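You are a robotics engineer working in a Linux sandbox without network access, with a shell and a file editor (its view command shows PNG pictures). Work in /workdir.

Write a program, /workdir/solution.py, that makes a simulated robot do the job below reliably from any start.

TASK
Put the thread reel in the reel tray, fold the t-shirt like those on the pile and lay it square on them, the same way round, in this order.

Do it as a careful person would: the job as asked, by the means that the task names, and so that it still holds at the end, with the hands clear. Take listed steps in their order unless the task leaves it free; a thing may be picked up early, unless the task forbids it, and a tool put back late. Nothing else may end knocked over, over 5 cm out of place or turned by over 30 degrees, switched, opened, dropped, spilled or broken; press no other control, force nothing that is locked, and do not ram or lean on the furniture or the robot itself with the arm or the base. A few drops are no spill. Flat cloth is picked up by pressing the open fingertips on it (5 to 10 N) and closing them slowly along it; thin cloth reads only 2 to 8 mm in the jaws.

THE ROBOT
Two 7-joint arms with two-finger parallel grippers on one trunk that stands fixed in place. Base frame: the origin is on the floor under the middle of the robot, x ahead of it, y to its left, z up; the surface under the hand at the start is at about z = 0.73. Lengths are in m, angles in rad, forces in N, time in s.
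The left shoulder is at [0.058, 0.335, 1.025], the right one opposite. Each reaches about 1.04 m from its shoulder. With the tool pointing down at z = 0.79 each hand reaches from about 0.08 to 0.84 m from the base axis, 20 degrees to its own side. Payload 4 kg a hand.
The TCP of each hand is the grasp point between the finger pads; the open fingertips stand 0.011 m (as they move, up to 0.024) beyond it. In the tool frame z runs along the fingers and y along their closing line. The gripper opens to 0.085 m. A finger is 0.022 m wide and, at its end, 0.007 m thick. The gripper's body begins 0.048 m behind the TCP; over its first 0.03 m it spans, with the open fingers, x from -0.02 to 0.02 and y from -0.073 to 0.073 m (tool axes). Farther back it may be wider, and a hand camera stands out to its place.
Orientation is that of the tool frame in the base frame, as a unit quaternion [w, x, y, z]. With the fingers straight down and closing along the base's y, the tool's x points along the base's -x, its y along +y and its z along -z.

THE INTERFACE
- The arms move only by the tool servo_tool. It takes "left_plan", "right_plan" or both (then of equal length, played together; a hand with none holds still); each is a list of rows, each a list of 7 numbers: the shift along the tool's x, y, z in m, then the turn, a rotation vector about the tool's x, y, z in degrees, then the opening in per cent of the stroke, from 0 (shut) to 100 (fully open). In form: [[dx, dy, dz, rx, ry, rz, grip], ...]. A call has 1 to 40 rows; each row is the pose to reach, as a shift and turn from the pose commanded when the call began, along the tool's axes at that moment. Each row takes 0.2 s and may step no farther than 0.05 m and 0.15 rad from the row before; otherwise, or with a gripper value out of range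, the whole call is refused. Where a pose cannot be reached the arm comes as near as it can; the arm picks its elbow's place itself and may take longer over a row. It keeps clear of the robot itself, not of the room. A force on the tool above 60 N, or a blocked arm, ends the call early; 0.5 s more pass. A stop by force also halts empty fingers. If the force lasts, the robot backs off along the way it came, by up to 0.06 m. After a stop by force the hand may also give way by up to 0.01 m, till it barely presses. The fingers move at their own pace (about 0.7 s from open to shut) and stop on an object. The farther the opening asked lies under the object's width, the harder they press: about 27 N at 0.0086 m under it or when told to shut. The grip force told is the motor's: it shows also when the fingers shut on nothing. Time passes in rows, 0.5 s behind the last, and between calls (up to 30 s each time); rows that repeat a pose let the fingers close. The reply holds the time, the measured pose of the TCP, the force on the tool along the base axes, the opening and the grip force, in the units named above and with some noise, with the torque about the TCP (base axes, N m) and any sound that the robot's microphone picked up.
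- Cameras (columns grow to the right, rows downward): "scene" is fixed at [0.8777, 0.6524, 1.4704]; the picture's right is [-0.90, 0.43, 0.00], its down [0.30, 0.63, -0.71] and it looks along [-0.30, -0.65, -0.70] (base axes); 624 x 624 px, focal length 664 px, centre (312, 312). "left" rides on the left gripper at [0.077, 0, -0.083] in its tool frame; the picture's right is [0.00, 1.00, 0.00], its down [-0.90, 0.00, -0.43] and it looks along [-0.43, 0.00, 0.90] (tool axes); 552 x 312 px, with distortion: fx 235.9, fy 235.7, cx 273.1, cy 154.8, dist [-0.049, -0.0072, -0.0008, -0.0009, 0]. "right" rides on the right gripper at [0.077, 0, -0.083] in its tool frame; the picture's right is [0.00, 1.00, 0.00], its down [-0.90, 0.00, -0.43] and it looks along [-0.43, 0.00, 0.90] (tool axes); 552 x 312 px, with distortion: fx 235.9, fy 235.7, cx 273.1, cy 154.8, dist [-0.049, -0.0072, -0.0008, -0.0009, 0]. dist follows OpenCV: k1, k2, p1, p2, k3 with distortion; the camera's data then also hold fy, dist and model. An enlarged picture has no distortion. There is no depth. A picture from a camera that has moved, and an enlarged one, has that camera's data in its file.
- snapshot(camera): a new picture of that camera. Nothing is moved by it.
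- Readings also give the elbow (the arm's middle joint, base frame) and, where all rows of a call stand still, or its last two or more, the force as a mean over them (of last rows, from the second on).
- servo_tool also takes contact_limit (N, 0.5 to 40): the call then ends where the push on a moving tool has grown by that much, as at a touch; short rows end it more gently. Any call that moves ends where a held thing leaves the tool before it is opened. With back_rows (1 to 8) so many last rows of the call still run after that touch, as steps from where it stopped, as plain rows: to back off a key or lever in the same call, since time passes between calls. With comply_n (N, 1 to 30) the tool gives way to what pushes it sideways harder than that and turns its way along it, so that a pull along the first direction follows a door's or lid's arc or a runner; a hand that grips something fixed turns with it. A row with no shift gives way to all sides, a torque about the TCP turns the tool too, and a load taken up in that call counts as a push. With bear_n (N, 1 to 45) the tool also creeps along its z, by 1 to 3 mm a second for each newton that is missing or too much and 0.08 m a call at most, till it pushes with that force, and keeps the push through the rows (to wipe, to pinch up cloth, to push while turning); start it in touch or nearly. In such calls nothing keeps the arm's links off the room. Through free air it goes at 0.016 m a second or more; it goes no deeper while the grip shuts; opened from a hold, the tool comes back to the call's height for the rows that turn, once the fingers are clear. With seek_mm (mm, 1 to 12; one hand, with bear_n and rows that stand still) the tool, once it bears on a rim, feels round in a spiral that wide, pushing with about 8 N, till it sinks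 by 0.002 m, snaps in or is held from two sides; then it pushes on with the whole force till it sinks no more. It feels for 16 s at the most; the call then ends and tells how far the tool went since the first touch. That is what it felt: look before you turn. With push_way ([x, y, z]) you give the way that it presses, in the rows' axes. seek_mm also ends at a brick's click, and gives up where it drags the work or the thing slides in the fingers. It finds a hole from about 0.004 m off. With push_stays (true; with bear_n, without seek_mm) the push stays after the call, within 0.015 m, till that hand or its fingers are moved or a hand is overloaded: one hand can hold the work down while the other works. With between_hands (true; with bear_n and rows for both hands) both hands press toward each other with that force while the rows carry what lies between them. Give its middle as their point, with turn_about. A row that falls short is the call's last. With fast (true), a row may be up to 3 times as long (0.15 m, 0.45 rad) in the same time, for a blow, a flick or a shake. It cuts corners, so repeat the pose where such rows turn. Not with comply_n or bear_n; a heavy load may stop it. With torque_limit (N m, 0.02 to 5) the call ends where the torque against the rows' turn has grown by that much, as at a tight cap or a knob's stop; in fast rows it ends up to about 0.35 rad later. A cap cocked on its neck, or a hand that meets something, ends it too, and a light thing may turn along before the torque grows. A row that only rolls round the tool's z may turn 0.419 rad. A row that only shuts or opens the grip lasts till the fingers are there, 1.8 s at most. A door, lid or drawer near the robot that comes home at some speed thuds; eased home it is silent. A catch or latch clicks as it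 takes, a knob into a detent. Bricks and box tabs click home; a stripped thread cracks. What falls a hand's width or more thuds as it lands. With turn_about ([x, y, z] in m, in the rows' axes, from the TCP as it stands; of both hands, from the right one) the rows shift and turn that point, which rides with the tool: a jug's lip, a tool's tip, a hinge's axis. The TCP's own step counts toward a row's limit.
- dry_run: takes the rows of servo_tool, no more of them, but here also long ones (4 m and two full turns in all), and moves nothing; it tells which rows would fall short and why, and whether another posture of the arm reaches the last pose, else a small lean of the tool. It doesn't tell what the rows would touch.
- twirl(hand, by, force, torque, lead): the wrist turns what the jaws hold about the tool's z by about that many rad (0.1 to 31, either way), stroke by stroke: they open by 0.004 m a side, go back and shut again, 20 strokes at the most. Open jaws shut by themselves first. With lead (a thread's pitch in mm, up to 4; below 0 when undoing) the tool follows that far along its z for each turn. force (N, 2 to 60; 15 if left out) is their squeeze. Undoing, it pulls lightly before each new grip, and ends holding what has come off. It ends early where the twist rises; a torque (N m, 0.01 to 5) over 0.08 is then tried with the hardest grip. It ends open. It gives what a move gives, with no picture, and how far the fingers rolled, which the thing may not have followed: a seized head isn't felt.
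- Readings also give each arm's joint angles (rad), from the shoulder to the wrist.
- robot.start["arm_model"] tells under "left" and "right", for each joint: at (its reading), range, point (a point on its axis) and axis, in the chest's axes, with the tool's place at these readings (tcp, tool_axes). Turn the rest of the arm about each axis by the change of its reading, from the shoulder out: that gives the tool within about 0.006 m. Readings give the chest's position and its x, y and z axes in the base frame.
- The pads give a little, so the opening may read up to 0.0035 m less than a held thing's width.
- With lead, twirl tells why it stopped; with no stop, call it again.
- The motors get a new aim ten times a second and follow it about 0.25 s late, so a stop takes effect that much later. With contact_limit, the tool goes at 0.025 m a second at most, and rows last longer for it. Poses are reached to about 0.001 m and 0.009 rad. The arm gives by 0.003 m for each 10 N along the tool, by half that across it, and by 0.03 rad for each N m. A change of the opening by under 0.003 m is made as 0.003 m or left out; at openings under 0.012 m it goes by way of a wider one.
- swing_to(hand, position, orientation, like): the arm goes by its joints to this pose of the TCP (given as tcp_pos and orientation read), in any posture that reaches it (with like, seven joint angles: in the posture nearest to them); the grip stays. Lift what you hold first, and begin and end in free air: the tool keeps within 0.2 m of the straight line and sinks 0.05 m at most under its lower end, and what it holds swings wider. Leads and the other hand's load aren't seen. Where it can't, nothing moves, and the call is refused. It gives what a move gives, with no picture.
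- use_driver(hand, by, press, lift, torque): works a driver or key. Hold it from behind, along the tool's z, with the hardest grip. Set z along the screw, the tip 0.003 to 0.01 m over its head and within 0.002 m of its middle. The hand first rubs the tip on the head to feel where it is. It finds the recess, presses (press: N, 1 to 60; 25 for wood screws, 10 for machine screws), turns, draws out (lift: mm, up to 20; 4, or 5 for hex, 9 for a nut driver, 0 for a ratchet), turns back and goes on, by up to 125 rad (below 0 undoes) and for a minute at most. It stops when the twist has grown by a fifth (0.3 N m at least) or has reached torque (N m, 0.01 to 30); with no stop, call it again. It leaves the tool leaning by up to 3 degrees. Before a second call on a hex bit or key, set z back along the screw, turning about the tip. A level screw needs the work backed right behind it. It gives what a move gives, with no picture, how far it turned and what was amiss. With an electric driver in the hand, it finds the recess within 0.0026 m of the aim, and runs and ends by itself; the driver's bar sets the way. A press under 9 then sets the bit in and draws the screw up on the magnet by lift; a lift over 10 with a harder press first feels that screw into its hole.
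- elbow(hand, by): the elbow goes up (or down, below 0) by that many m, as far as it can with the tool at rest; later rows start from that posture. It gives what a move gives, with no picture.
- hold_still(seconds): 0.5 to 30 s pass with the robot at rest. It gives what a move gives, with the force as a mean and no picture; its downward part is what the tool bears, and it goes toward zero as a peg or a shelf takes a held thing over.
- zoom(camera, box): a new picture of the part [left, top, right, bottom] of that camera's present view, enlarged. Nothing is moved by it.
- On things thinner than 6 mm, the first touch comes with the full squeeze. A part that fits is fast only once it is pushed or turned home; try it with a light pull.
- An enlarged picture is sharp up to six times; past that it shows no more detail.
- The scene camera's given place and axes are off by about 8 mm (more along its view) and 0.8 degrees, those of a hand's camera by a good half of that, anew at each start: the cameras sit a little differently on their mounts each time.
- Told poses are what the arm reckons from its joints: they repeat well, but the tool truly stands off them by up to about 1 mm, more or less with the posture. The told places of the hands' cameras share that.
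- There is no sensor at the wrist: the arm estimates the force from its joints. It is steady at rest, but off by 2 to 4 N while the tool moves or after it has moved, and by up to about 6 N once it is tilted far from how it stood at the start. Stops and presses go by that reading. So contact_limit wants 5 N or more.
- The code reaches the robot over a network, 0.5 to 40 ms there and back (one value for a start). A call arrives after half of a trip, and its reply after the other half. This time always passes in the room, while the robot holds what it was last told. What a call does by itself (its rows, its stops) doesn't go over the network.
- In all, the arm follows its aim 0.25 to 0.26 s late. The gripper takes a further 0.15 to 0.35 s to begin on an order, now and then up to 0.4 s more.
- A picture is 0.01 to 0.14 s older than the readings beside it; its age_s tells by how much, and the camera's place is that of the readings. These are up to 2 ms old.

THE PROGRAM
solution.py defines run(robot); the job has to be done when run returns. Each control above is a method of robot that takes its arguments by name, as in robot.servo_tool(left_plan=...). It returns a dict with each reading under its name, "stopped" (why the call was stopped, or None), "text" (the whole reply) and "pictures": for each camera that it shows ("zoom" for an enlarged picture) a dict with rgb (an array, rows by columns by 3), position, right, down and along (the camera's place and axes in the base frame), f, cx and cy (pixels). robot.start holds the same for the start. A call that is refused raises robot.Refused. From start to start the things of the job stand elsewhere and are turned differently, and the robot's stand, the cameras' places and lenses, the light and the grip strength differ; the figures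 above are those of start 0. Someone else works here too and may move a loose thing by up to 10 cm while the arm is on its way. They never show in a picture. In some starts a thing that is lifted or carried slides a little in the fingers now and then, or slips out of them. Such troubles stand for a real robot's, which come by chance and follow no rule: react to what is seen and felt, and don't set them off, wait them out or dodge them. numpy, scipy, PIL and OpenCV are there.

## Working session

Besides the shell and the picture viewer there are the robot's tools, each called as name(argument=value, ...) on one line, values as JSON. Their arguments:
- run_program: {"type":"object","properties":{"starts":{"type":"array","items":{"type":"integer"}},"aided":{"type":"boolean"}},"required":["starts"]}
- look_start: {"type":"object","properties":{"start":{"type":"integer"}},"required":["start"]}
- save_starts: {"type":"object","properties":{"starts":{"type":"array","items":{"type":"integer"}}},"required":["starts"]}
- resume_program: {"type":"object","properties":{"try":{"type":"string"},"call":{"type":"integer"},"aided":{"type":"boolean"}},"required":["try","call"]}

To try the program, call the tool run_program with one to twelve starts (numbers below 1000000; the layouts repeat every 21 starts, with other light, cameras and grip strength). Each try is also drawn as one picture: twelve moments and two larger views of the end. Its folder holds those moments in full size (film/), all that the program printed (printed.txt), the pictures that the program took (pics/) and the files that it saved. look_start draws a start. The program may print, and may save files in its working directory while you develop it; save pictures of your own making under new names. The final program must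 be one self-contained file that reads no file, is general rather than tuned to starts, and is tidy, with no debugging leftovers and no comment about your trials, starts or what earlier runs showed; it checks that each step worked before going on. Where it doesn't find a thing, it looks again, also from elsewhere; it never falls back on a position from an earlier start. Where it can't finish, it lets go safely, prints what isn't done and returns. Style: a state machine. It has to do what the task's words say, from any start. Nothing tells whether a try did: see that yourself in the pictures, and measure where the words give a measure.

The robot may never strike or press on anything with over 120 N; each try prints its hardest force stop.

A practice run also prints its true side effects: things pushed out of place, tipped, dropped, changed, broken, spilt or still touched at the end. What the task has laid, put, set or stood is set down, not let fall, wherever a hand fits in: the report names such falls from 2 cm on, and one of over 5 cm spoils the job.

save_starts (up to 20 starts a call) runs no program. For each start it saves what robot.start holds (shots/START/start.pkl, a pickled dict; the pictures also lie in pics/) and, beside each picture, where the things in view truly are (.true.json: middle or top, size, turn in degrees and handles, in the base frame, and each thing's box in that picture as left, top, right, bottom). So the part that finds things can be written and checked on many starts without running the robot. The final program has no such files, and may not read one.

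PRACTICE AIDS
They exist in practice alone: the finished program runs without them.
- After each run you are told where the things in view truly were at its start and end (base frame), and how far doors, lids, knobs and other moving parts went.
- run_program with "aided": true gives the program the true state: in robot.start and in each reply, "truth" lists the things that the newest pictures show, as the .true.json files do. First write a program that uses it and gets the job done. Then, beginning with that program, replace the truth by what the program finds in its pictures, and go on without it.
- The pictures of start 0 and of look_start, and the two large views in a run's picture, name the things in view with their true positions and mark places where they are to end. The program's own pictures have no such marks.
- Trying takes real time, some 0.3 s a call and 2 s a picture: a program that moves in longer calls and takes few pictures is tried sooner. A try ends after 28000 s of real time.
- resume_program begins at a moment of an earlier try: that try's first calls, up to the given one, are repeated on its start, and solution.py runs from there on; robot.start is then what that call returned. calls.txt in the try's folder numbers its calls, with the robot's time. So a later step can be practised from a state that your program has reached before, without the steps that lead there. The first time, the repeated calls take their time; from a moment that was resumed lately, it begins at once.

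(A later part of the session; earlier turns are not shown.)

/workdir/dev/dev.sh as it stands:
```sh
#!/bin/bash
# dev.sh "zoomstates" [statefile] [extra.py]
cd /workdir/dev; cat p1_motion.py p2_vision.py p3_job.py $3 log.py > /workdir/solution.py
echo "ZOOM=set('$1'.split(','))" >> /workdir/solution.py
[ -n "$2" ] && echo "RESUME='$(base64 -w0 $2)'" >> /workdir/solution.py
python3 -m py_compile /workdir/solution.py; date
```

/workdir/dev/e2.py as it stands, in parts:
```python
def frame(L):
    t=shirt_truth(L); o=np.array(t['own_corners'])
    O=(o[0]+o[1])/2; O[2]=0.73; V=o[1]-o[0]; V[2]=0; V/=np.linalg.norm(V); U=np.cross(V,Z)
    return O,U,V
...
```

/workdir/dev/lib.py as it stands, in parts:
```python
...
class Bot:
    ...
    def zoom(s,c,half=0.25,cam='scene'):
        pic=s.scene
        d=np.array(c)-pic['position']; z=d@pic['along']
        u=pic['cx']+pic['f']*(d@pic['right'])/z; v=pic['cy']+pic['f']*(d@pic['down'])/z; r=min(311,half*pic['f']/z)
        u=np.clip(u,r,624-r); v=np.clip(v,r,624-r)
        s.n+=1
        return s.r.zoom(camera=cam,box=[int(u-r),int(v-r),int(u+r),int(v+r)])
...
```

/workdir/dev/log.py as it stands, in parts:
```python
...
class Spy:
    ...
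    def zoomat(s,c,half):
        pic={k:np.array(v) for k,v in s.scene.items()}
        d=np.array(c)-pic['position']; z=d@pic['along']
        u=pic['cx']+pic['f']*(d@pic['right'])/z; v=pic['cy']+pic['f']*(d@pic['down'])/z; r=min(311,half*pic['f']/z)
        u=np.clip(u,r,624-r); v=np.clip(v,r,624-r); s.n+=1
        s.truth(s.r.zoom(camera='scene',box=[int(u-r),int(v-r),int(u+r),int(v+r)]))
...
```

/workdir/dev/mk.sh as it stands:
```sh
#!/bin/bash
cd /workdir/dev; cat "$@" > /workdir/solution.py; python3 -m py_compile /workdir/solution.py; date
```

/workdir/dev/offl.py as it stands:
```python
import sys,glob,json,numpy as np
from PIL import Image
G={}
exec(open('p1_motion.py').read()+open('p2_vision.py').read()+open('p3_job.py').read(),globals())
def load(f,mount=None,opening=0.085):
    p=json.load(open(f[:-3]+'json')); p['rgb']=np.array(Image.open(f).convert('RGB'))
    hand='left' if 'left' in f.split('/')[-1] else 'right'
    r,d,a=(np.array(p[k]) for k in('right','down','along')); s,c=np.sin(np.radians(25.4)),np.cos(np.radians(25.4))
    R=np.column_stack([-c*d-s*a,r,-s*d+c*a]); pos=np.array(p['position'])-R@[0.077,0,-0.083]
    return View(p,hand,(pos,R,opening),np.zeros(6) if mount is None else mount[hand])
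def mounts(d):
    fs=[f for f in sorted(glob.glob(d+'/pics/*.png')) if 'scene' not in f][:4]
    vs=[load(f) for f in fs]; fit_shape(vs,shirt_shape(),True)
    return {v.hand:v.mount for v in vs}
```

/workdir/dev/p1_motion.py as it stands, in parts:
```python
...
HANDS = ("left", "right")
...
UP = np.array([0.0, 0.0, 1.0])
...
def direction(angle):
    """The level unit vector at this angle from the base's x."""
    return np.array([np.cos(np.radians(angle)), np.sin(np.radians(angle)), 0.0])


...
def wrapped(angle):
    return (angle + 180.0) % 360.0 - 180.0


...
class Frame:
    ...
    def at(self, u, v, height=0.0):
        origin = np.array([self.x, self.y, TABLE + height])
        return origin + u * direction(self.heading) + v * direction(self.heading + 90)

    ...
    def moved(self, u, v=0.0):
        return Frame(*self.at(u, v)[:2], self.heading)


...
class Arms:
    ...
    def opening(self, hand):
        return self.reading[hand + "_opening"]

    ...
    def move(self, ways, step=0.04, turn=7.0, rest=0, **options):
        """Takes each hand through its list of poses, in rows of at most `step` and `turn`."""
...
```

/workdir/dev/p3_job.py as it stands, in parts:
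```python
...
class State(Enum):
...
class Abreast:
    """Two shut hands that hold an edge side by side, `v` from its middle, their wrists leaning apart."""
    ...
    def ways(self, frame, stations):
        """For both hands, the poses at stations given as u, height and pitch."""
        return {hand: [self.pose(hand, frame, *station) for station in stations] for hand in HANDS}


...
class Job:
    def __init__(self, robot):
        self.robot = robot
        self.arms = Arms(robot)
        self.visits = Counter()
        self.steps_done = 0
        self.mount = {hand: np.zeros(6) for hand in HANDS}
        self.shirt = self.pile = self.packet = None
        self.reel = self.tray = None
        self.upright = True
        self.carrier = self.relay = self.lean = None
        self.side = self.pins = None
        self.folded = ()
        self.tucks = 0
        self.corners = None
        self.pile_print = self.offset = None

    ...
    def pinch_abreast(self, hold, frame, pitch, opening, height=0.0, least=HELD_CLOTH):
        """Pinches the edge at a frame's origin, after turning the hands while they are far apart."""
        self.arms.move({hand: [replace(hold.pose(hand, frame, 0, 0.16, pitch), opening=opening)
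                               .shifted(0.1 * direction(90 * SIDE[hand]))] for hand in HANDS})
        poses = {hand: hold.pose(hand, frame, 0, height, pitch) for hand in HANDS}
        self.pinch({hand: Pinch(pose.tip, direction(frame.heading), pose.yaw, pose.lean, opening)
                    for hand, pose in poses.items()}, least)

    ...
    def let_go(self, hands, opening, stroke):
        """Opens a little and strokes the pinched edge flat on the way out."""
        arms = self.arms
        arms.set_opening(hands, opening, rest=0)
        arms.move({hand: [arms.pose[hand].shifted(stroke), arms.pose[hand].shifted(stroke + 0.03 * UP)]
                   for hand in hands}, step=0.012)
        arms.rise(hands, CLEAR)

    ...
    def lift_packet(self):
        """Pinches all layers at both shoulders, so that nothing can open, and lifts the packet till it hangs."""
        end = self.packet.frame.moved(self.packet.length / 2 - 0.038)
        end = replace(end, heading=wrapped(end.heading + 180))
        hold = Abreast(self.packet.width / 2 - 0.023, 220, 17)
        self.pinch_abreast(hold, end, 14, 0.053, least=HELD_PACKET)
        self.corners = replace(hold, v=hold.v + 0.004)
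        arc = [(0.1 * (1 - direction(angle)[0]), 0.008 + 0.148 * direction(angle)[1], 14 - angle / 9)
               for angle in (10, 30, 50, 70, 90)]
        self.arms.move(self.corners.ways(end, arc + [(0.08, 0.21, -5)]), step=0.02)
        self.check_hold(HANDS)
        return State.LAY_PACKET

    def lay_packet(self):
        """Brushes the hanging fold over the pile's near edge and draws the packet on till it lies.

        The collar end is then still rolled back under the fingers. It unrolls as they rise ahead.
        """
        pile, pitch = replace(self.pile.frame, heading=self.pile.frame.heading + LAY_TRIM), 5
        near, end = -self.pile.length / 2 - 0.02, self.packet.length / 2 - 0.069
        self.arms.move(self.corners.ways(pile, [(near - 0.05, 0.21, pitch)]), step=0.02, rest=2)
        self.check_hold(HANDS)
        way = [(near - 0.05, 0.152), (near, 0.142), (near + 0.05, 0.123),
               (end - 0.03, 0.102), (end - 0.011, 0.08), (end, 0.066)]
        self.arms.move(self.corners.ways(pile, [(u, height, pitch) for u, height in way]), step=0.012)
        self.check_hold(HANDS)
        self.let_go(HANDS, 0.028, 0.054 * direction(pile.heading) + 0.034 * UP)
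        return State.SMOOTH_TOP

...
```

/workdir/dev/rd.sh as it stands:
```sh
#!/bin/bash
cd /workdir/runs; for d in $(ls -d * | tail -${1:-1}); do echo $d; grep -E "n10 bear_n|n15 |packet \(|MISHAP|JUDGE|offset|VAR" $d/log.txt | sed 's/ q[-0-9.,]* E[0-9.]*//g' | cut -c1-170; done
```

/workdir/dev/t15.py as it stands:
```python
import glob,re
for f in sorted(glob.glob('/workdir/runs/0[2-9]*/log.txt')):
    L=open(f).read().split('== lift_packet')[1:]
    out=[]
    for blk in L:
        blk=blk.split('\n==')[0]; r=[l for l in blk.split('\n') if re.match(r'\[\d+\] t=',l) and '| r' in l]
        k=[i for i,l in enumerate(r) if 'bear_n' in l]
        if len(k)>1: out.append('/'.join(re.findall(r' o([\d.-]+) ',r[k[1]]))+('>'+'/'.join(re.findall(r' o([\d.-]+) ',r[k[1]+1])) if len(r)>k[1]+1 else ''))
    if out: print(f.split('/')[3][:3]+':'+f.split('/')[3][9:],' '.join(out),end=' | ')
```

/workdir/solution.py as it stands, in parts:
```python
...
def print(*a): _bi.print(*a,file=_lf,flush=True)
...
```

```bash
cd /workdir/runs; for d in $(ls -d * | tail -2); do echo $d; grep -E "bear_n|packet \(|MISHAP|JUDGE|^      T own" $d/log.txt | sed 's/ q[-0-9.,]* E[0-9.]*//g; s/ corners.*//' | cut -c1-210; done
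```

```text
049_start200073
      T own [[0.485, 0.038, 0.737], [0.498, -0.014, 0.739], [0.532, 0.039, 0.739], [0.533, -0.026, 0.737]] neck [0.462, 0.002, 0.732] top 0.765
      T own [[0.485, 0.038, 0.737], [0.498, -0.014, 0.739], [0.532, 0.039, 0.739], [0.533, -0.026, 0.737]] neck [0.462, 0.002, 0.732] top 0.765
   packet (0.549,0.001,-181.0) 0.176x0.158 pile (0.483,-0.228,10.9) 0.161x0.150
[7] t=147 n7 bear_n  | l [0.488 0.073 0.739] e8/0 F5 o53.8 | r [ 0.486 -0.069  0.739] e9/0 F5 o53.4
[8] t=154 n10 bear_n  | l [0.501 0.056 0.735] e2/1 F7 o8.2 | r [ 0.499 -0.054  0.735] e1/0 F7 o4.3
      T own [[0.487, 0.035, 0.734], [0.5, -0.014, 0.738], [0.533, 0.038, 0.739], [0.534, -0.027, 0.738]] neck [0.465, 0.001, 0.732] top 0.756
   MISHAP a hand has no good hold on the cloth
      T own [[0.489, 0.035, 0.737], [0.502, -0.011, 0.739], [0.536, 0.039, 0.739], [0.536, -0.028, 0.738]] neck [0.464, 0.003, 0.732] top 0.758
      T own [[0.489, 0.035, 0.737], [0.502, -0.011, 0.739], [0.536, 0.039, 0.739], [0.536, -0.028, 0.738]] neck [0.464, 0.003, 0.732] top 0.758
   packet (0.552,-0.000,-182.3) 0.176x0.155 pile (0.483,-0.228,11.0) 0.161x0.150
[24] t=183 n7 bear_n  | l [0.491 0.073 0.738] e8/1 F7 o53.8 | r [ 0.483 -0.067  0.739] e8/1 F4 o53.4
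[25] t=190 n10 bear_n  | l [0.504 0.057 0.735] e1/1 F6 o7.0 | r [ 0.498 -0.052  0.735] e2/1 F7 o3.9
      T own [[0.49, 0.033, 0.734], [0.503, -0.01, 0.739], [0.537, 0.038, 0.739], [0.536, -0.027, 0.738]] neck [0.466, 0.002, 0.732] top 0.756
   MISHAP a hand has no good hold on the cloth
      T own [[0.492, 0.035, 0.737], [0.505, -0.009, 0.739], [0.539, 0.039, 0.739], [0.538, -0.027, 0.737]] neck [0.467, 0.004, 0.732] top 0.757
      T own [[0.492, 0.035, 0.737], [0.505, -0.009, 0.739], [0.539, 0.039, 0.739], [0.538, -0.027, 0.737]] neck [0.467, 0.004, 0.732] top 0.757
   packet (0.554,-0.001,-183.1) 0.176x0.155 pile (0.483,-0.228,11.0) 0.161x0.150
[41] t=217 n7 bear_n  | l [0.494 0.072 0.738] e8/0 F6 o53.8 | r [ 0.489 -0.066  0.739] e8/0 F7 o53.4
[42] t=224 n10 bear_n  | l [0.507 0.056 0.735] e2/0 F7 o7.4 | r [ 0.503 -0.051  0.735] e2/0 F7 o4.3
      T own [[0.494, 0.033, 0.734], [0.506, -0.009, 0.739], [0.54, 0.038, 0.74], [0.538, -0.027, 0.738]] neck [0.469, 0.003, 0.732] top 0.756
   MISHAP a hand has no good hold on the cloth
050_start200078
      T own [[0.482, 0.018, 0.739], [0.485, -0.029, 0.734], [0.534, 0.029, 0.74], [0.539, -0.036, 0.736]] neck [0.466, -0.016, 0.732] top 0.763
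      T own [[0.482, 0.018, 0.739], [0.485, -0.029, 0.734], [0.534, 0.029, 0.74], [0.539, -0.036, 0.736]] neck [0.466, -0.016, 0.732] top 0.763
   packet (0.550,-0.006,-179.3) 0.168x0.159 pile (0.482,-0.294,-2.9) 0.161x0.151
[7] t=154 n7 bear_n  | l [0.494 0.064 0.738] e10/0 F5 o53.9 | r [ 0.492 -0.078  0.74 ] e7/0 F2 o53.6
[8] t=157 n10 bear_n  | l [0.508 0.048 0.737] e3/1 F6 o6.7 | r [ 0.506 -0.062  0.735] e2/0 F6 o4.9
      T own [[0.49, 0.01, 0.738], [0.487, -0.027, 0.733], [0.535, 0.029, 0.738], [0.539, -0.036, 0.737]] neck [0.47, -0.016, 0.732] top 0.761
   MISHAP a hand has no good hold on the cloth
      T own [[0.488, 0.013, 0.737], [0.491, -0.024, 0.734], [0.538, 0.029, 0.74], [0.543, -0.035, 0.736]] neck [0.471, -0.017, 0.732] top 0.761
      T own [[0.488, 0.013, 0.737], [0.491, -0.024, 0.734], [0.538, 0.029, 0.74], [0.543, -0.035, 0.736]] neck [0.471, -0.017, 0.732] top 0.761
   packet (0.555,-0.005,-178.5) 0.166x0.156 pile (0.482,-0.294,-2.9) 0.161x0.151
[24] t=186 n7 bear_n  | l [0.495 0.063 0.738] e9/1 F6 o53.6 | r [ 0.497 -0.076  0.739] e8/1 F6 o53.1
[25] t=193 n10 bear_n  | l [0.51  0.048 0.736] e3/1 F6 o6.4 | r [ 0.51  -0.061  0.735] e2/0 F6 o7.5
      T own [[0.491, 0.011, 0.737], [0.491, -0.024, 0.733], [0.538, 0.03, 0.738], [0.543, -0.035, 0.737]] neck [0.472, -0.016, 0.732] top 0.761
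      T own [[0.566, 0.019, 0.937], [0.567, -0.028, 0.933], [0.606, 0.032, 0.909], [0.607, -0.032, 0.897]] neck [0.552, -0.016, 0.942] top 0.961
   JUDGE
      T own [[0.563, -0.268, 0.789], [0.562, -0.313, 0.78], [0.502, -0.257, 0.778], [0.487, -0.32, 0.784]] neck [0.562, -0.307, 0.782] top 0.801
   JUDGE
      T own [[0.563, -0.268, 0.789], [0.562, -0.313, 0.78], [0.502, -0.257, 0.778], [0.487, -0.32, 0.784]] neck [0.562, -0.307, 0.782] top 0.801
```

```bash
cd /workdir/dev; cat > x11.py <<'E'

MOST_VISITS=3
HELD_PACKET=0.002
E
./dev.sh "lift_packet,lay_packet" a73.pkl x11.py; cat > rd.sh <<'E'
#!/bin/bash
cd /workdir/runs; for d in $(ls -d * | tail -${1:-1}); do echo $d; grep -E "n10 bear_n|n15 |packet \(|MISHAP|JUDGE|offset|VAR" $d/log.txt | sed 's/ q[-0-9.,]* E[0-9.]*//g' | cut -c1-170; done
E
chmod +x rd.sh
```

```text
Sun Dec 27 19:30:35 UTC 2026
```

resume_program(try="047_start200073", call=59, aided=true)

```text
start 200073: the program ran to its end; ended at 188 s after 23 calls; force stops 0; side effects: none; picture: runs/051_start200073/film.png
truly, at the start (base frame, m): thread reel middle [0.659, 0.362, 0.751], turned 4.0 degrees; reel tray top [0.745, -0.174, 0.734], turned -66.0 degrees; yellow t-shirt middle [0.513, 0.117, 0.732], its own corners (two of the hem, then the upper outer ends) [[0.331, -0.019, 0.732], [0.33, 0.25, 0.735], [0.599, 0.326, 0.733], [0.601, -0.092, 0.733]], the middle of its top edge [0.673, 0.118, 0.732], 100% lying open; folded yellow t-shirt middle [0.489, -0.228, 0.76], turned -77.0 degrees; folded yellow t-shirt middle [0.489, -0.231, 0.74], turned -80.0 degrees; reel tray middle [0.745, -0.174, 0.741], turned -66.0 degrees
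truly, at the end (base frame, m): thread reel middle [0.745, -0.172, 0.755], turned -35.0 degrees; reel tray top [0.745, -0.174, 0.734], turned -66.0 degrees; yellow t-shirt middle [0.482, -0.228, 0.781], its own corners (two of the hem, then the upper outer ends) [[0.55, -0.177, 0.78], [0.546, -0.224, 0.779], [0.494, -0.187, 0.78], [0.505, -0.251, 0.784]], the middle of its top edge [0.567, -0.206, 0.773], 28% lying open; folded yellow t-shirt middle [0.489, -0.228, 0.76], turned -77.0 degrees; folded yellow t-shirt middle [0.489, -0.231, 0.74], turned -80.0 degrees; reel tray middle [0.745, -0.174, 0.741], turned -66.0 degrees
```

```bash
cd /workdir/dev; ./rd.sh; python3 - <<'E'
from PIL import Image, ImageDraw
import glob
d=sorted(glob.glob('/workdir/runs/*'))[-1]
fs=sorted(glob.glob(d+'/pics/*zoom.png'))[:6]
W=Image.new('RGB',(260*6,260))
for i,f in enumerate(fs): W.paste(Image.open(f).convert('RGB').resize((260,260),Image.LANCZOS),(i*260,0))
W.save('/workdir/pics/s.jpg',quality=90)
E
```

```text
051_start200073
   packet (0.549,0.001,-181.0) 0.176x0.158 pile (0.483,-0.228,11.0) 0.161x0.150
[8] t=154 n10 bear_n  | l [0.501 0.054 0.735] e2/0 F7 o8.6 | r [ 0.5   -0.053  0.735] e1/0 F7 o4.3
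[10] t=157 n15  | l [0.579 0.062 0.937] e3/0 F1 o8.2 | r [ 0.578 -0.06   0.937] e3/1 F1 o3.9
[18] t=176 n15  | l [0.421 0.389 0.95 ] e1/0 F1 o84.6
   JUDGE corners(89,81) [[-78, -77], [76, -68], [70, 76], [-82, 76]] mid [-4.  2.] neck [81.  4.] top 0.802 pile est [-6.  1.] -2.0
   JUDGE corners(89,81) [[-78, -77], [76, -68], [70, 76], [-82, 76]] mid [-4.  2.] neck [81.  4.] top 0.802 pile est [-6.  1.] -2.0
   offset 0.008 DONE
```

View /workdir/pics/s.jpg

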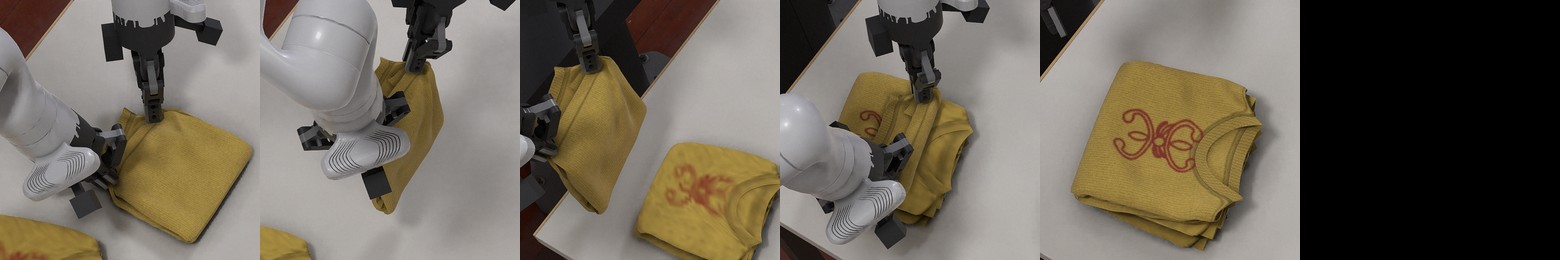

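```bash
cd /workdir/dev; sed -i "s#0\[2-9\]\*#0*#" t15.py; python3 t15.py | tr '|' '\n' | python3 -c "
import sys,re
for l in sys.stdin:
    v=[float(x) for x in re.findall(r'(?<![:\d])\d+\.\d',l)]
    if v and min(v)<5.2: print(l.strip())"; ls -d /workdir/runs/03[3467]* ; for d in /workdir/runs/03[67]*; do echo $d; grep -E "bear_n|^\[0\.|MISHAP|JUDGE|==" $d/log.txt | sed 's/ q[-0-9.,]* E[0-9.]*//g' | cut -c1-150 | head -12; done; grep -n "HELD_PACKET" solution_035.py /workdir/runs/0{21,28,30,32}*/solution.py | grep "=  *0" | awk -F: '{print substr($1,15,3),$3}' | uniq; cat /workdir/runs/035_start81/printed.txt
```

```text
016:33 6.7/4.8>26.6/24.8 7.0/5.9>6.7/4.8
021:52 7.3/6.5>6.8/3.9
038:17 8.0/8.4>7.7/4.9
048:200073 8.6/8.6>8.2/5.1
049:200073 8.2/4.3>28.9/24.6 7.0/3.9>27.3/24.2 7.4/4.3>28.1/24.6
050:200078 6.7/4.9>26.4/24.9 6.4/7.5>6.4/4.9
051:200073 8.6/4.3>8.2/3.9
/workdir/runs/033_start47
/workdir/runs/034_start47
/workdir/runs/034_start50
/workdir/runs/034_start53
/workdir/runs/034_start56
/workdir/runs/034_start60
/workdir/runs/034_start61
/workdir/runs/034_start63
/workdir/runs/034_start70
/workdir/runs/036_start81
/workdir/runs/037_start81
/workdir/runs/036_start81
== lift_packet after call 0
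[0.005, 0.0061]
   JUDGE corners(89,81) [[26, 261], [-20, 416], [-88, 358], [-80, 271]] mid [-40. 326.] neck [-86. 317.] top 0.956 pile est [-5. -0.] -1.8
== lay_packet after call 2
   JUDGE corners(89,81) [[-203, -46], [-99, -81], [-115, 81], [-192, 40]] mid [-152.   -2.] neck [-197.    0.] top 0.959 pile est [-5. -0.] -1.8
   JUDGE corners(89,81) [[-154, -45], [-80, -80], [-80, 82], [-106, 77]] mid [-105.    8.] neck [-147.    1.] top 0.89 pile est [-5. -0.] -1.8
   JUDGE corners(89,81) [[-90, -72], [9, -70], [6, 81], [-82, 87]] mid [-39.   7.] neck [-55.   2.] top 0.85 pile est [-5. -0.] -1.8
   JUDGE corners(89,81) [[-83, -72], [34, -69], [37, 79], [-73, 88]] mid [-21.   7.] neck [-24.   3.] top 0.814 pile est [-5. -0.] -1.8
   JUDGE corners(89,81) [[-84, -71], [33, -68], [34, 79], [-72, 90]] mid [-22.   7.] neck [-19.   3.] top 0.821 pile est [-5. -0.] -1.8
   JUDGE corners(89,81) [[-72, -68], [79, -77], [106, 77], [-58, 92]] mid [14.  6.] neck [98. -9.] top 0.811 pile est [-5. -0.] -1.8
== smooth_top after call 14
   JUDGE corners(89,81) [[-72, -68], [79, -77], [106, 76], [-58, 92]] mid [14.  6.] neck [95. -9.] top 0.812 pile est [-5. -0.] -1.8
/workdir/runs/037_start81
== check_pile after call 0
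[2] t=237 n6 bear_n  | r [ 0.506 -0.317  0.769] e2/0 F2 o85.3
[3] t=239 n7 bear_n  | r [ 0.482 -0.311  0.765] e3/0 F1 o85.3
   JUDGE corners(89,81) [[-83, -68], [76, -75], [81, 82], [-66, 91]] mid [2. 7.] neck [91. -4.] top 0.806 pile est [-5. -0.] -1.8
[8] t=245 n6 bear_n  | r [ 0.582 -0.341  0.766] e4/0 F3 o85.3
[9] t=247 n7 bear_n  | r [ 0.601 -0.346  0.766] e1/0 F2 o85.3
   JUDGE corners(89,81) [[-76, -69], [80, -78], [92, 86], [-63, 93]] mid [8. 8.] neck [94. -5.] top 0.798 pile est [-5. -0.] -1.8
[14] t=254 n6 bear_n  | r [ 0.497 -0.315  0.766] e4/0 F2 o85.3
[15] t=256 n7 bear_n  | r [ 0.477 -0.309  0.765] e1/0 F2 o85.3
   JUDGE corners(89,81) [[-83, -68], [73, -79], [78, 81], [-67, 91]] mid [0. 6.] neck [87. -5.] top 0.806 pile est [-5. -0.] -1.8
y HELD_PACKET = 0.005               # and on a corner of the packet with all its layers
021 HELD_PACKET = 0.005               # and on a corner of the packet with all its layers
028 HELD_PACKET = 0.005               # and on a corner of the packet with all its layers
030 HELD_PACKET = 0.005               # and on a corner of the packet with all its layers
032 HELD_PACKET = 0.005               # and on a corner of the packet with all its layers
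FOLD_SIDE: a move was stopped: stopped in row 20 (left hand): the held thing left the tool; the commanded pose is now the measured one
LIFT_PACKET: a hand has no good hold on the cloth
```

```bash
cd /workdir/dev; cat > x12.py <<'E'

_V=[0.046,0.054,0.028,0.018]
def _lift(self):
    if not _V: return State.DONE
    d=_V.pop(0); print('VAR',d)
    end = self.packet.frame.moved(self.packet.length / 2 - d)
    end = replace(end, heading=wrapped(end.heading + 180))
    hold = Abreast(self.packet.width / 2 - 0.023, 220, 17)
    try: self.pinch_abreast(hold, end, 14, 0.053, least=0.0005)
    except Mishap as m: print('MISHAP',m)
    self.arms.move(hold.ways(end,[(0.015,0.06,11)]),step=0.02,rest=2)
    print('VAR lifted',[self.arms.opening(h) for h in HANDS]); self.robot.zoomat([*end.at(0.03,0)[:2],0.76],0.14)
    self.arms.move(hold.ways(end,[(0.0,0.012,14)]),step=0.012)
    self.let_go(HANDS,0.03,-0.02*direction(end.heading)+0.004*UP)
    return State.CHECK_PACKET if _V else State.DONE
Job.lift_packet=_lift
E
./dev.sh "" a73.pkl x12.py
```

```text
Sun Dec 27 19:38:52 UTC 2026
```

resume_program(try="047_start200073", call=59, aided=true)

```text
start 200073: the program ran to its end; ended at 221 s after 59 calls; force stops 0; side effects: none; picture: runs/052_start200073/film.png
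truly, at the start (base frame, m): thread reel middle [0.659, 0.362, 0.751], turned 4.0 degrees; reel tray top [0.745, -0.174, 0.734], turned -66.0 degrees; yellow t-shirt middle [0.513, 0.117, 0.732], its own corners (two of the hem, then the upper outer ends) [[0.331, -0.019, 0.732], [0.33, 0.25, 0.735], [0.599, 0.326, 0.733], [0.601, -0.092, 0.733]], the middle of its top edge [0.673, 0.118, 0.732], 100% lying open; folded yellow t-shirt middle [0.489, -0.228, 0.76], turned -77.0 degrees; folded yellow t-shirt middle [0.489, -0.231, 0.74], turned -80.0 degrees; reel tray middle [0.745, -0.174, 0.741], turned -66.0 degrees
truly, at the end (base frame, m): thread reel middle [0.745, -0.172, 0.755], turned -35.0 degrees; reel tray top [0.745, -0.174, 0.734], turned -66.0 degrees; yellow t-shirt middle [0.564, 0.001, 0.74], its own corners (two of the hem, then the upper outer ends) [[0.493, 0.034, 0.736], [0.504, -0.013, 0.739], [0.536, 0.041, 0.739], [0.538, -0.028, 0.737]], the middle of its top edge [0.466, -0.003, 0.732], 29% lying open; folded yellow t-shirt middle [0.489, -0.228, 0.76], turned -77.0 degrees; folded yellow t-shirt middle [0.489, -0.231, 0.74], turned -80.0 degrees; reel tray middle [0.745, -0.174, 0.741], turned -66.0 degrees
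```

```bash
cd /workdir/dev; d=$(ls -d /workdir/runs/* | tail -1); grep -E -A1 "VAR lifted" $d/log.txt | sed 's/ corners.*//' | cut -c1-170; ./rd.sh | grep -v n15; python3 - <<'E'
from PIL import Image, ImageDraw
import glob
d=sorted(glob.glob('/workdir/runs/*'))[-1]
fs=sorted(glob.glob(d+'/pics/*zoom.png'))[:6]
W=Image.new('RGB',(320*4,320))
for i,f in enumerate(fs): W.paste(Image.open(f).convert('RGB').resize((320,320),Image.LANCZOS),(i*320,0))
W.save('/workdir/pics/s.jpg',quality=90)
E
```

```text
VAR lifted [0.0066, 0.0043]
      T own [[0.5, 0.037, 0.784], [0.51, -0.012, 0.772], [0.541, 0.041, 0.765], [0.542, -0.024, 0.764]] neck [0.476, 0.001, 0.78] top 0.807
--
VAR lifted [0.0066, 0.0051]
      T own [[0.504, 0.033, 0.79], [0.512, -0.011, 0.773], [0.543, 0.041, 0.769], [0.544, -0.025, 0.765]] neck [0.477, 0.0, 0.78] top 0.814
--
VAR lifted [0.0031, 0.0039]
      T own [[0.499, 0.039, 0.771], [0.509, -0.012, 0.768], [0.541, 0.042, 0.76], [0.542, -0.026, 0.753]] neck [0.476, 0.001, 0.776] top 0.799
--
VAR lifted [0.0, 0.0023]
      T own [[0.497, 0.031, 0.762], [0.508, -0.013, 0.762], [0.536, 0.04, 0.743], [0.54, -0.028, 0.746]] neck [0.479, -0.002, 0.779] top 0.802
052_start200073
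   packet (0.549,0.001,-181.1) 0.176x0.158 pile (0.483,-0.228,10.9) 0.161x0.150
VAR 0.046
[8] t=149 n10 bear_n  | l [0.51  0.054 0.736] e3/1 F6 o6.6 | r [ 0.508 -0.052  0.736] e2/0 F6 o4.7
VAR lifted [0.0066, 0.0043]
   packet (0.551,0.002,-181.2) 0.176x0.156 pile (0.483,-0.228,10.9) 0.161x0.150
VAR 0.054
[23] t=170 n10 bear_n  | l [0.52  0.056 0.736] e2/0 F7 o7.0 | r [ 0.519 -0.05   0.736] e2/1 F5 o5.1
VAR lifted [0.0066, 0.0051]
   packet (0.552,0.002,-181.2) 0.175x0.155 pile (0.483,-0.229,11.0) 0.161x0.150
VAR 0.028
[38] t=192 n10 bear_n  | l [0.497 0.057 0.735] e2/1 F5 o3.1 | r [ 0.495 -0.048  0.734] e2/0 F5 o3.9
VAR lifted [0.0031, 0.0039]
   packet (0.555,0.002,-181.0) 0.174x0.156 pile (0.483,-0.229,10.8) 0.161x0.150
VAR 0.018
[53] t=214 n10 bear_n  | l [0.488 0.056 0.734] e1/1 F8 o0.4 | r [ 0.486 -0.051  0.734] e1/0 F4 o2.3
MISHAP a hand has no good hold on the cloth
VAR lifted [0.0, 0.0023]
```

View /workdir/pics/s.jpg

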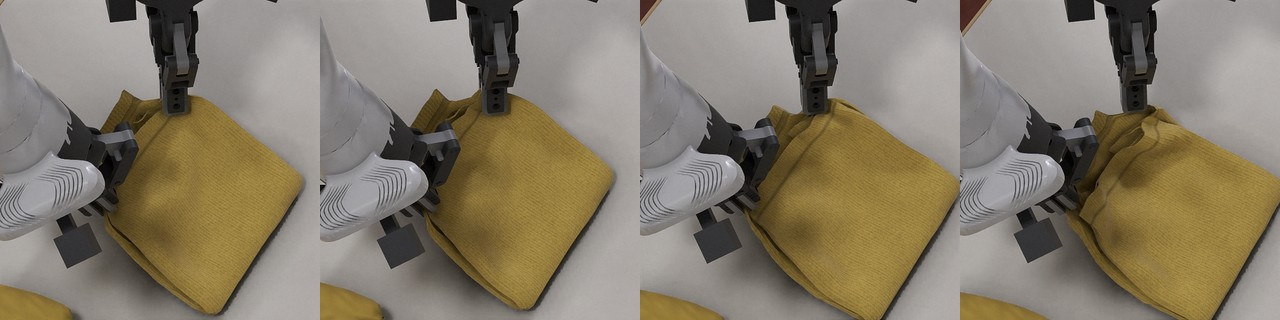

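```bash
cd /workdir/dev; python3 - <<'E'
s=open('p3_job.py').read()
s=s.replace("HELD_PACKET = 0.005 ","HELD_PACKET = 0.004 ")
s=s.replace('''        """Pinches all layers at both shoulders, so that nothing can open, and lifts the packet till it hangs."""
        end = self.packet.frame.moved(self.packet.length / 2 - 0.038)
''','''        """Pinches all layers at both shoulders, so that nothing can open, and lifts the packet till it hangs.

        A thin hold may have missed the hem, so a further try is made further in, where a thinner one will do.
        """
        again = min(self.visits[State.LIFT_PACKET] - 1, 2)
        self.held_at = self.packet.length / 2 - 0.038 - 0.005 * again
        end = self.packet.frame.moved(self.held_at)
''')
s=s.replace("least=HELD_PACKET)\n        self.corners","least=HELD_PACKET - 0.0008 * again)\n        self.corners")
s=s.replace("self.packet.length / 2 - 0.069","self.held_at - 0.031")
s=s.replace("        self.corners = None\n","        self.corners = self.held_at = None\n")
open('p3_job.py','w').write(s)
E
grep -n "held_at\|HELD_PACKET" p3_job.py; cat > x13.py <<'E'

_l0=Job.lift_packet
def _l1(j):
    j.visits[State.LIFT_PACKET]+=2; return _l0(j)
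Job.lift_packet=_l1
E
./dev.sh "" a73.pkl x13.py
```

```text
10:HELD_PACKET = 0.004               # and on a corner of the packet with all its layers
117:        self.corners = self.held_at = None
444:        self.held_at = self.packet.length / 2 - 0.038 - 0.005 * again
445:        end = self.packet.frame.moved(self.held_at)
448:        self.pinch_abreast(hold, end, 14, 0.053, least=HELD_PACKET - 0.0008 * again)
462:        near, end = -self.pile.length / 2 - 0.02, self.held_at - 0.031
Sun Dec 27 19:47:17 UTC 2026
```

resume_program(try="047_start200073", call=59, aided=true)

```text
start 200073: the program ran to its end; ended at 187 s after 19 calls; force stops 0; side effects: none; picture: runs/053_start200073/film.png
truly, at the start (base frame, m): thread reel middle [0.659, 0.362, 0.751], turned 4.0 degrees; reel tray top [0.745, -0.174, 0.734], turned -66.0 degrees; yellow t-shirt middle [0.513, 0.117, 0.732], its own corners (two of the hem, then the upper outer ends) [[0.331, -0.019, 0.732], [0.33, 0.25, 0.735], [0.599, 0.326, 0.733], [0.601, -0.092, 0.733]], the middle of its top edge [0.673, 0.118, 0.732], 100% lying open; folded yellow t-shirt middle [0.489, -0.228, 0.76], turned -77.0 degrees; folded yellow t-shirt middle [0.489, -0.231, 0.74], turned -80.0 degrees; reel tray middle [0.745, -0.174, 0.741], turned -66.0 degrees
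truly, at the end (base frame, m): thread reel middle [0.745, -0.172, 0.755], turned -35.0 degrees; reel tray top [0.745, -0.174, 0.734], turned -66.0 degrees; yellow t-shirt middle [0.477, -0.231, 0.782], its own corners (two of the hem, then the upper outer ends) [[0.548, -0.181, 0.782], [0.54, -0.225, 0.779], [0.489, -0.189, 0.78], [0.499, -0.254, 0.784]], the middle of its top edge [0.56, -0.209, 0.776], 28% lying open; folded yellow t-shirt middle [0.489, -0.228, 0.76], turned -77.0 degrees; folded yellow t-shirt middle [0.489, -0.231, 0.74], turned -80.0 degrees; reel tray middle [0.745, -0.174, 0.741], turned -66.0 degrees
```

```bash
cd /workdir/dev; ./dev.sh "" a78.pkl x13.py
```

```text
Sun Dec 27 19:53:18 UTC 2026
```

resume_program(try="047_start200078", call=59, aided=true)

```text
start 200078: the program ran to its end; ended at 196 s after 19 calls; force stops 0; side effects: none; picture: runs/054_start200078/film.png
truly, at the start (base frame, m): thread reel middle [0.414, 0.301, 0.751], turned 176.0 degrees; reel tray top [0.698, -0.237, 0.734], turned -126.0 degrees; yellow t-shirt middle [0.521, 0.054, 0.732], its own corners (two of the hem, then the upper outer ends) [[0.339, -0.082, 0.732], [0.338, 0.187, 0.735], [0.607, 0.263, 0.733], [0.609, -0.155, 0.733]], the middle of its top edge [0.681, 0.055, 0.732], 100% lying open; folded yellow t-shirt middle [0.486, -0.294, 0.76], turned -92.0 degrees; folded yellow t-shirt middle [0.482, -0.305, 0.74], turned -95.0 degrees; reel tray middle [0.698, -0.237, 0.741], turned -126.0 degrees
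truly, at the end (base frame, m): thread reel middle [0.696, -0.236, 0.755], turned 124.0 degrees; reel tray top [0.698, -0.237, 0.734], turned -126.0 degrees; yellow t-shirt middle [0.478, -0.285, 0.781], its own corners (two of the hem, then the upper outer ends) [[0.561, -0.27, 0.779], [0.56, -0.315, 0.78], [0.501, -0.254, 0.779], [0.483, -0.318, 0.784]], the middle of its top edge [0.555, -0.305, 0.779], 28% lying open; folded yellow t-shirt middle [0.486, -0.294, 0.76], turned -92.0 degrees; folded yellow t-shirt middle [0.482, -0.305, 0.74], turned -95.0 degrees; reel tray middle [0.698, -0.237, 0.741], turned -126.0 degrees
```

```bash
cd /workdir/dev; ./rd.sh 2 | uniq; python3 - <<'E'
from PIL import Image, ImageDraw
import glob
W=Image.new('RGB',(260*6,520))
for i,d in enumerate(sorted(glob.glob('/workdir/runs/*'))[-2:]):
    W.paste(Image.open(sorted(glob.glob(d+'/pics/*zoom.png'))[-1]).convert('RGB').resize((260,260),Image.LANCZOS),(i*520,0))
    W.paste(Image.open(sorted(glob.glob(d+'/pics/*right.png'))[-1]).convert('RGB').crop((166,15,386,235)).resize((260,260),Image.LANCZOS),(i*520+260,0))
ds=[d for d in sorted(glob.glob('/workdir/runs/047*')) if d[-2:] not in('73','78')]
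for i,d in enumerate(ds):
    t=Image.open(sorted(glob.glob(d+'/pics/*right.png'))[-1]).convert('RGB').crop((166,15,386,235)).resize((260,260),Image.LANCZOS); ImageDraw.Draw(t).text((3,3),d.split('/')[-1],fill=(255,0,255))
    W.paste(t,((i+4)%6*260,(i+4)//6*260))
W.save('/workdir/pics/s.jpg',quality=88)
E
python3 t6.py 047 | cut -c1-110
```

```text
053_start200073
   packet (0.549,0.001,-181.0) 0.176x0.158 pile (0.483,-0.228,11.0) 0.161x0.150
[8] t=154 n10 bear_n  | l [0.511 0.055 0.735] e2/1 F7 o9.0 | r [ 0.51  -0.053  0.735] e2/0 F6 o7.0
[9] t=157 n15  | l [0.59  0.059 0.935] e5/1 F0 o8.6 | r [ 0.588 -0.059  0.936] e4/0 F1 o4.3
[14] t=174 n15  | l [0.419 0.39  0.95 ] e1/1 F2 o85.0
   JUDGE corners(89,81) [[-81, -82], [68, -68], [68, 76], [-88, 71]] mid [-8. -1.] neck [73.  3.] top 0.802 pile est [-6.  1.] -2.0
   offset 0.000 DONE
054_start200078
   packet (0.551,-0.006,-179.2) 0.168x0.159 pile (0.482,-0.294,-2.6) 0.161x0.151
[8] t=161 n10 bear_n  | l [0.519 0.048 0.736] e3/1 F6 o6.7 | r [ 0.516 -0.061  0.735] e1/0 F6 o8.4
[9] t=165 n15  | l [0.594 0.055 0.936] e4/0 F-3 o6.4 | r [ 0.597 -0.066  0.937] e3/0 F1 o7.5
   JUDGE corners(89,81) [[-85, -58], [72, -64], [86, 73], [-71, 96]] mid [ 0. 12.] neck [69. -9.] top 0.801 pile est [-4. -0.] -0.6
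   offset -0.003 DONE
047_start123457  pile [-14.   7.] -13 top [-17.  -1.] -16 near -88 far 76 share 0.102 
047_start200005  pile [-13.   7.] -11 top [-7. -6.] -6 near -78 far 93 share 0.102 
047_start200053  pile [-13.   7.] -11 top [-19.   3.] -18 near -83 far 79 share 0.110 
047_start200056  pile [-14.   7.] -12 top [-9. -2.] -8 near -79 far 86 share 0.106 
047_start200058  pile [-13.   6.] -11 top [-6.  2.] -5 near -80 far 95 share 0.099 
047_start200062  pile [-13.   7.] -12 top [-10.   3.] -9 near -80 far 94 share 0.099 
047_start200073  pile [-13.   7.] -12 top [-3. 26.] -1 near -68 far 81 share 0.091 
047_start200078  pile [-13.   7.] -11 top [-7. 33.] -6 near -73 far 76 share 0.068 
047_start200092  pile [-14.   7.] -12 top [-14.  -0.] -13 near -82 far 80 share 0.105 
047_start200109  pile [-10.   6.] -9 top [-11.   0.] -10 near -82 far 93 share 0.098 
```

View /workdir/pics/s.jpg

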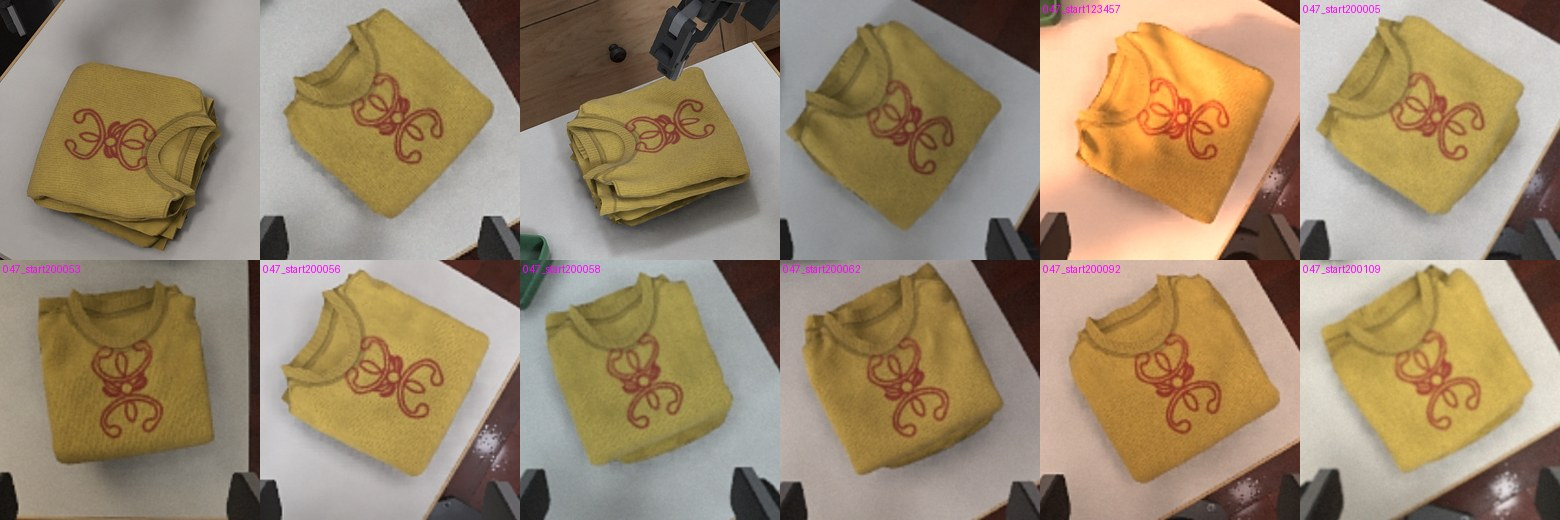

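```bash
cd /workdir/dev; ./mk.sh p1_motion.py p2_vision.py p3_job.py; cp /workdir/solution.py solution_055.py; awk 'length>120' /workdir/solution.py; diff solution_039.py /workdir/solution.py | grep '^>' ; grep -nE "open\(|pickle|truth|import os|print\(" /workdir/solution.py; python3 -c "
for s in (300300,341209,382118,423027,463936,504845,545754,586663,627572,668481,709390,750299): print(s,s%21,end='; ')"
```

```text
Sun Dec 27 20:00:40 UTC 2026
> CLOTH_REDNESS = 0.13              # at the least, where no colour is burnt out
>         burnt, levels = rgb > 252, np.log(rgb / rgb[..., 1:2])
>         self.burnt = burnt.any(axis=-1)
>         table = bright & (levels[..., 2] > np.percentile(levels[..., 2][bright], 85) - 0.2)
>         sound = cv2.erode((table & ~self.burnt).astype(np.uint8), np.ones((7, 7), np.uint8)) > 0
>         levels -= np.median(levels[sound if sound.sum() > 0.01 * table.sum() else table], axis=0)
>         levels = np.where(burnt, levels.max(axis=-1, keepdims=True), levels)    # a burnt channel may be any brighter
>         self.redness, self.yellowness = levels[..., 0] - levels[..., 1], levels[..., 1] - levels[..., 2]
>         redness = np.maximum(self.redness, np.where(self.burnt, 0.7 * self.yellowness, -np.inf))
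>         warm = np.clip((redness + self.yellowness - 0.08) / 0.15, 0, 1)
>         no_cloth = np.where(self.burnt, self.yellowness < 0.47, self.cloth() < 0)
>         return warm * no_cloth * (self.redness < 0.32) * (self.light > 0.45)
>     red = inside & (blob.view.redness > max(np.median(blob.view.redness[inside]), CLOTH_REDNESS) + 0.15)
>     seen = cv2.filter2D(np.isfinite(wood).astype(np.float32), -1, ring / ring.sum(), borderType=cv2.BORDER_CONSTANT)
>     score -= 1 - seen
> HELD_PACKET = 0.004               # and on a corner of the packet with all its layers
>         self.corners = self.held_at = None
>     def over_reel(self, xy, lift, opening, back=0.0):
>         """The carrier's grip on a reel at a place, lifted, and drawn back toward the shoulder."""
>         outward = direction(bearing(point(xy, 0) - SHOULDER[self.carrier]))[:2]
>         return reel_pose(self.carrier, xy - back * outward, self.grasp_height() + lift, self.lean, opening)
>         """Takes a close look and grips the reel. Where the look has failed before, it is taken from further off."""
>         arms, back = self.arms, 0.025 * (self.visits[State.FIND_REEL] % 3)
>             arms.move({hand: [self.over_reel(aimed, lift + back, STROKE, back) for lift in (0.11, 0.06)]}, rest=1)
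>             self.arms.move({hand: [self.over_reel(self.tray, lift, REEL_GRIP, 0.06 + lift)]}, step=0.03, rest=1)
>         """Pinches all layers at both shoulders, so that nothing can open, and lifts the packet till it hangs.
> 
>         A thin hold may have missed the hem, so a further try is made further in, where a thinner one will do.
>         """
>         again = min(self.visits[State.LIFT_PACKET] - 1, 2)
>         self.held_at = self.packet.length / 2 - 0.038 - 0.005 * again
>         end = self.packet.frame.moved(self.held_at)
>         self.pinch_abreast(hold, end, 14, 0.053, least=HELD_PACKET - 0.0008 * again)
>         near, end = -self.pile.length / 2 - 0.02, self.held_at - 0.031
1110:        print("Not done:", "; ".join(STEPS[self.steps_done:]))
1121:                print(f"{state.name}: {mishap}")
300300 0; 341209 1; 382118 2; 423027 3; 463936 4; 504845 5; 545754 6; 586663 7; 627572 8; 668481 9; 709390 10; 750299 11; 
```

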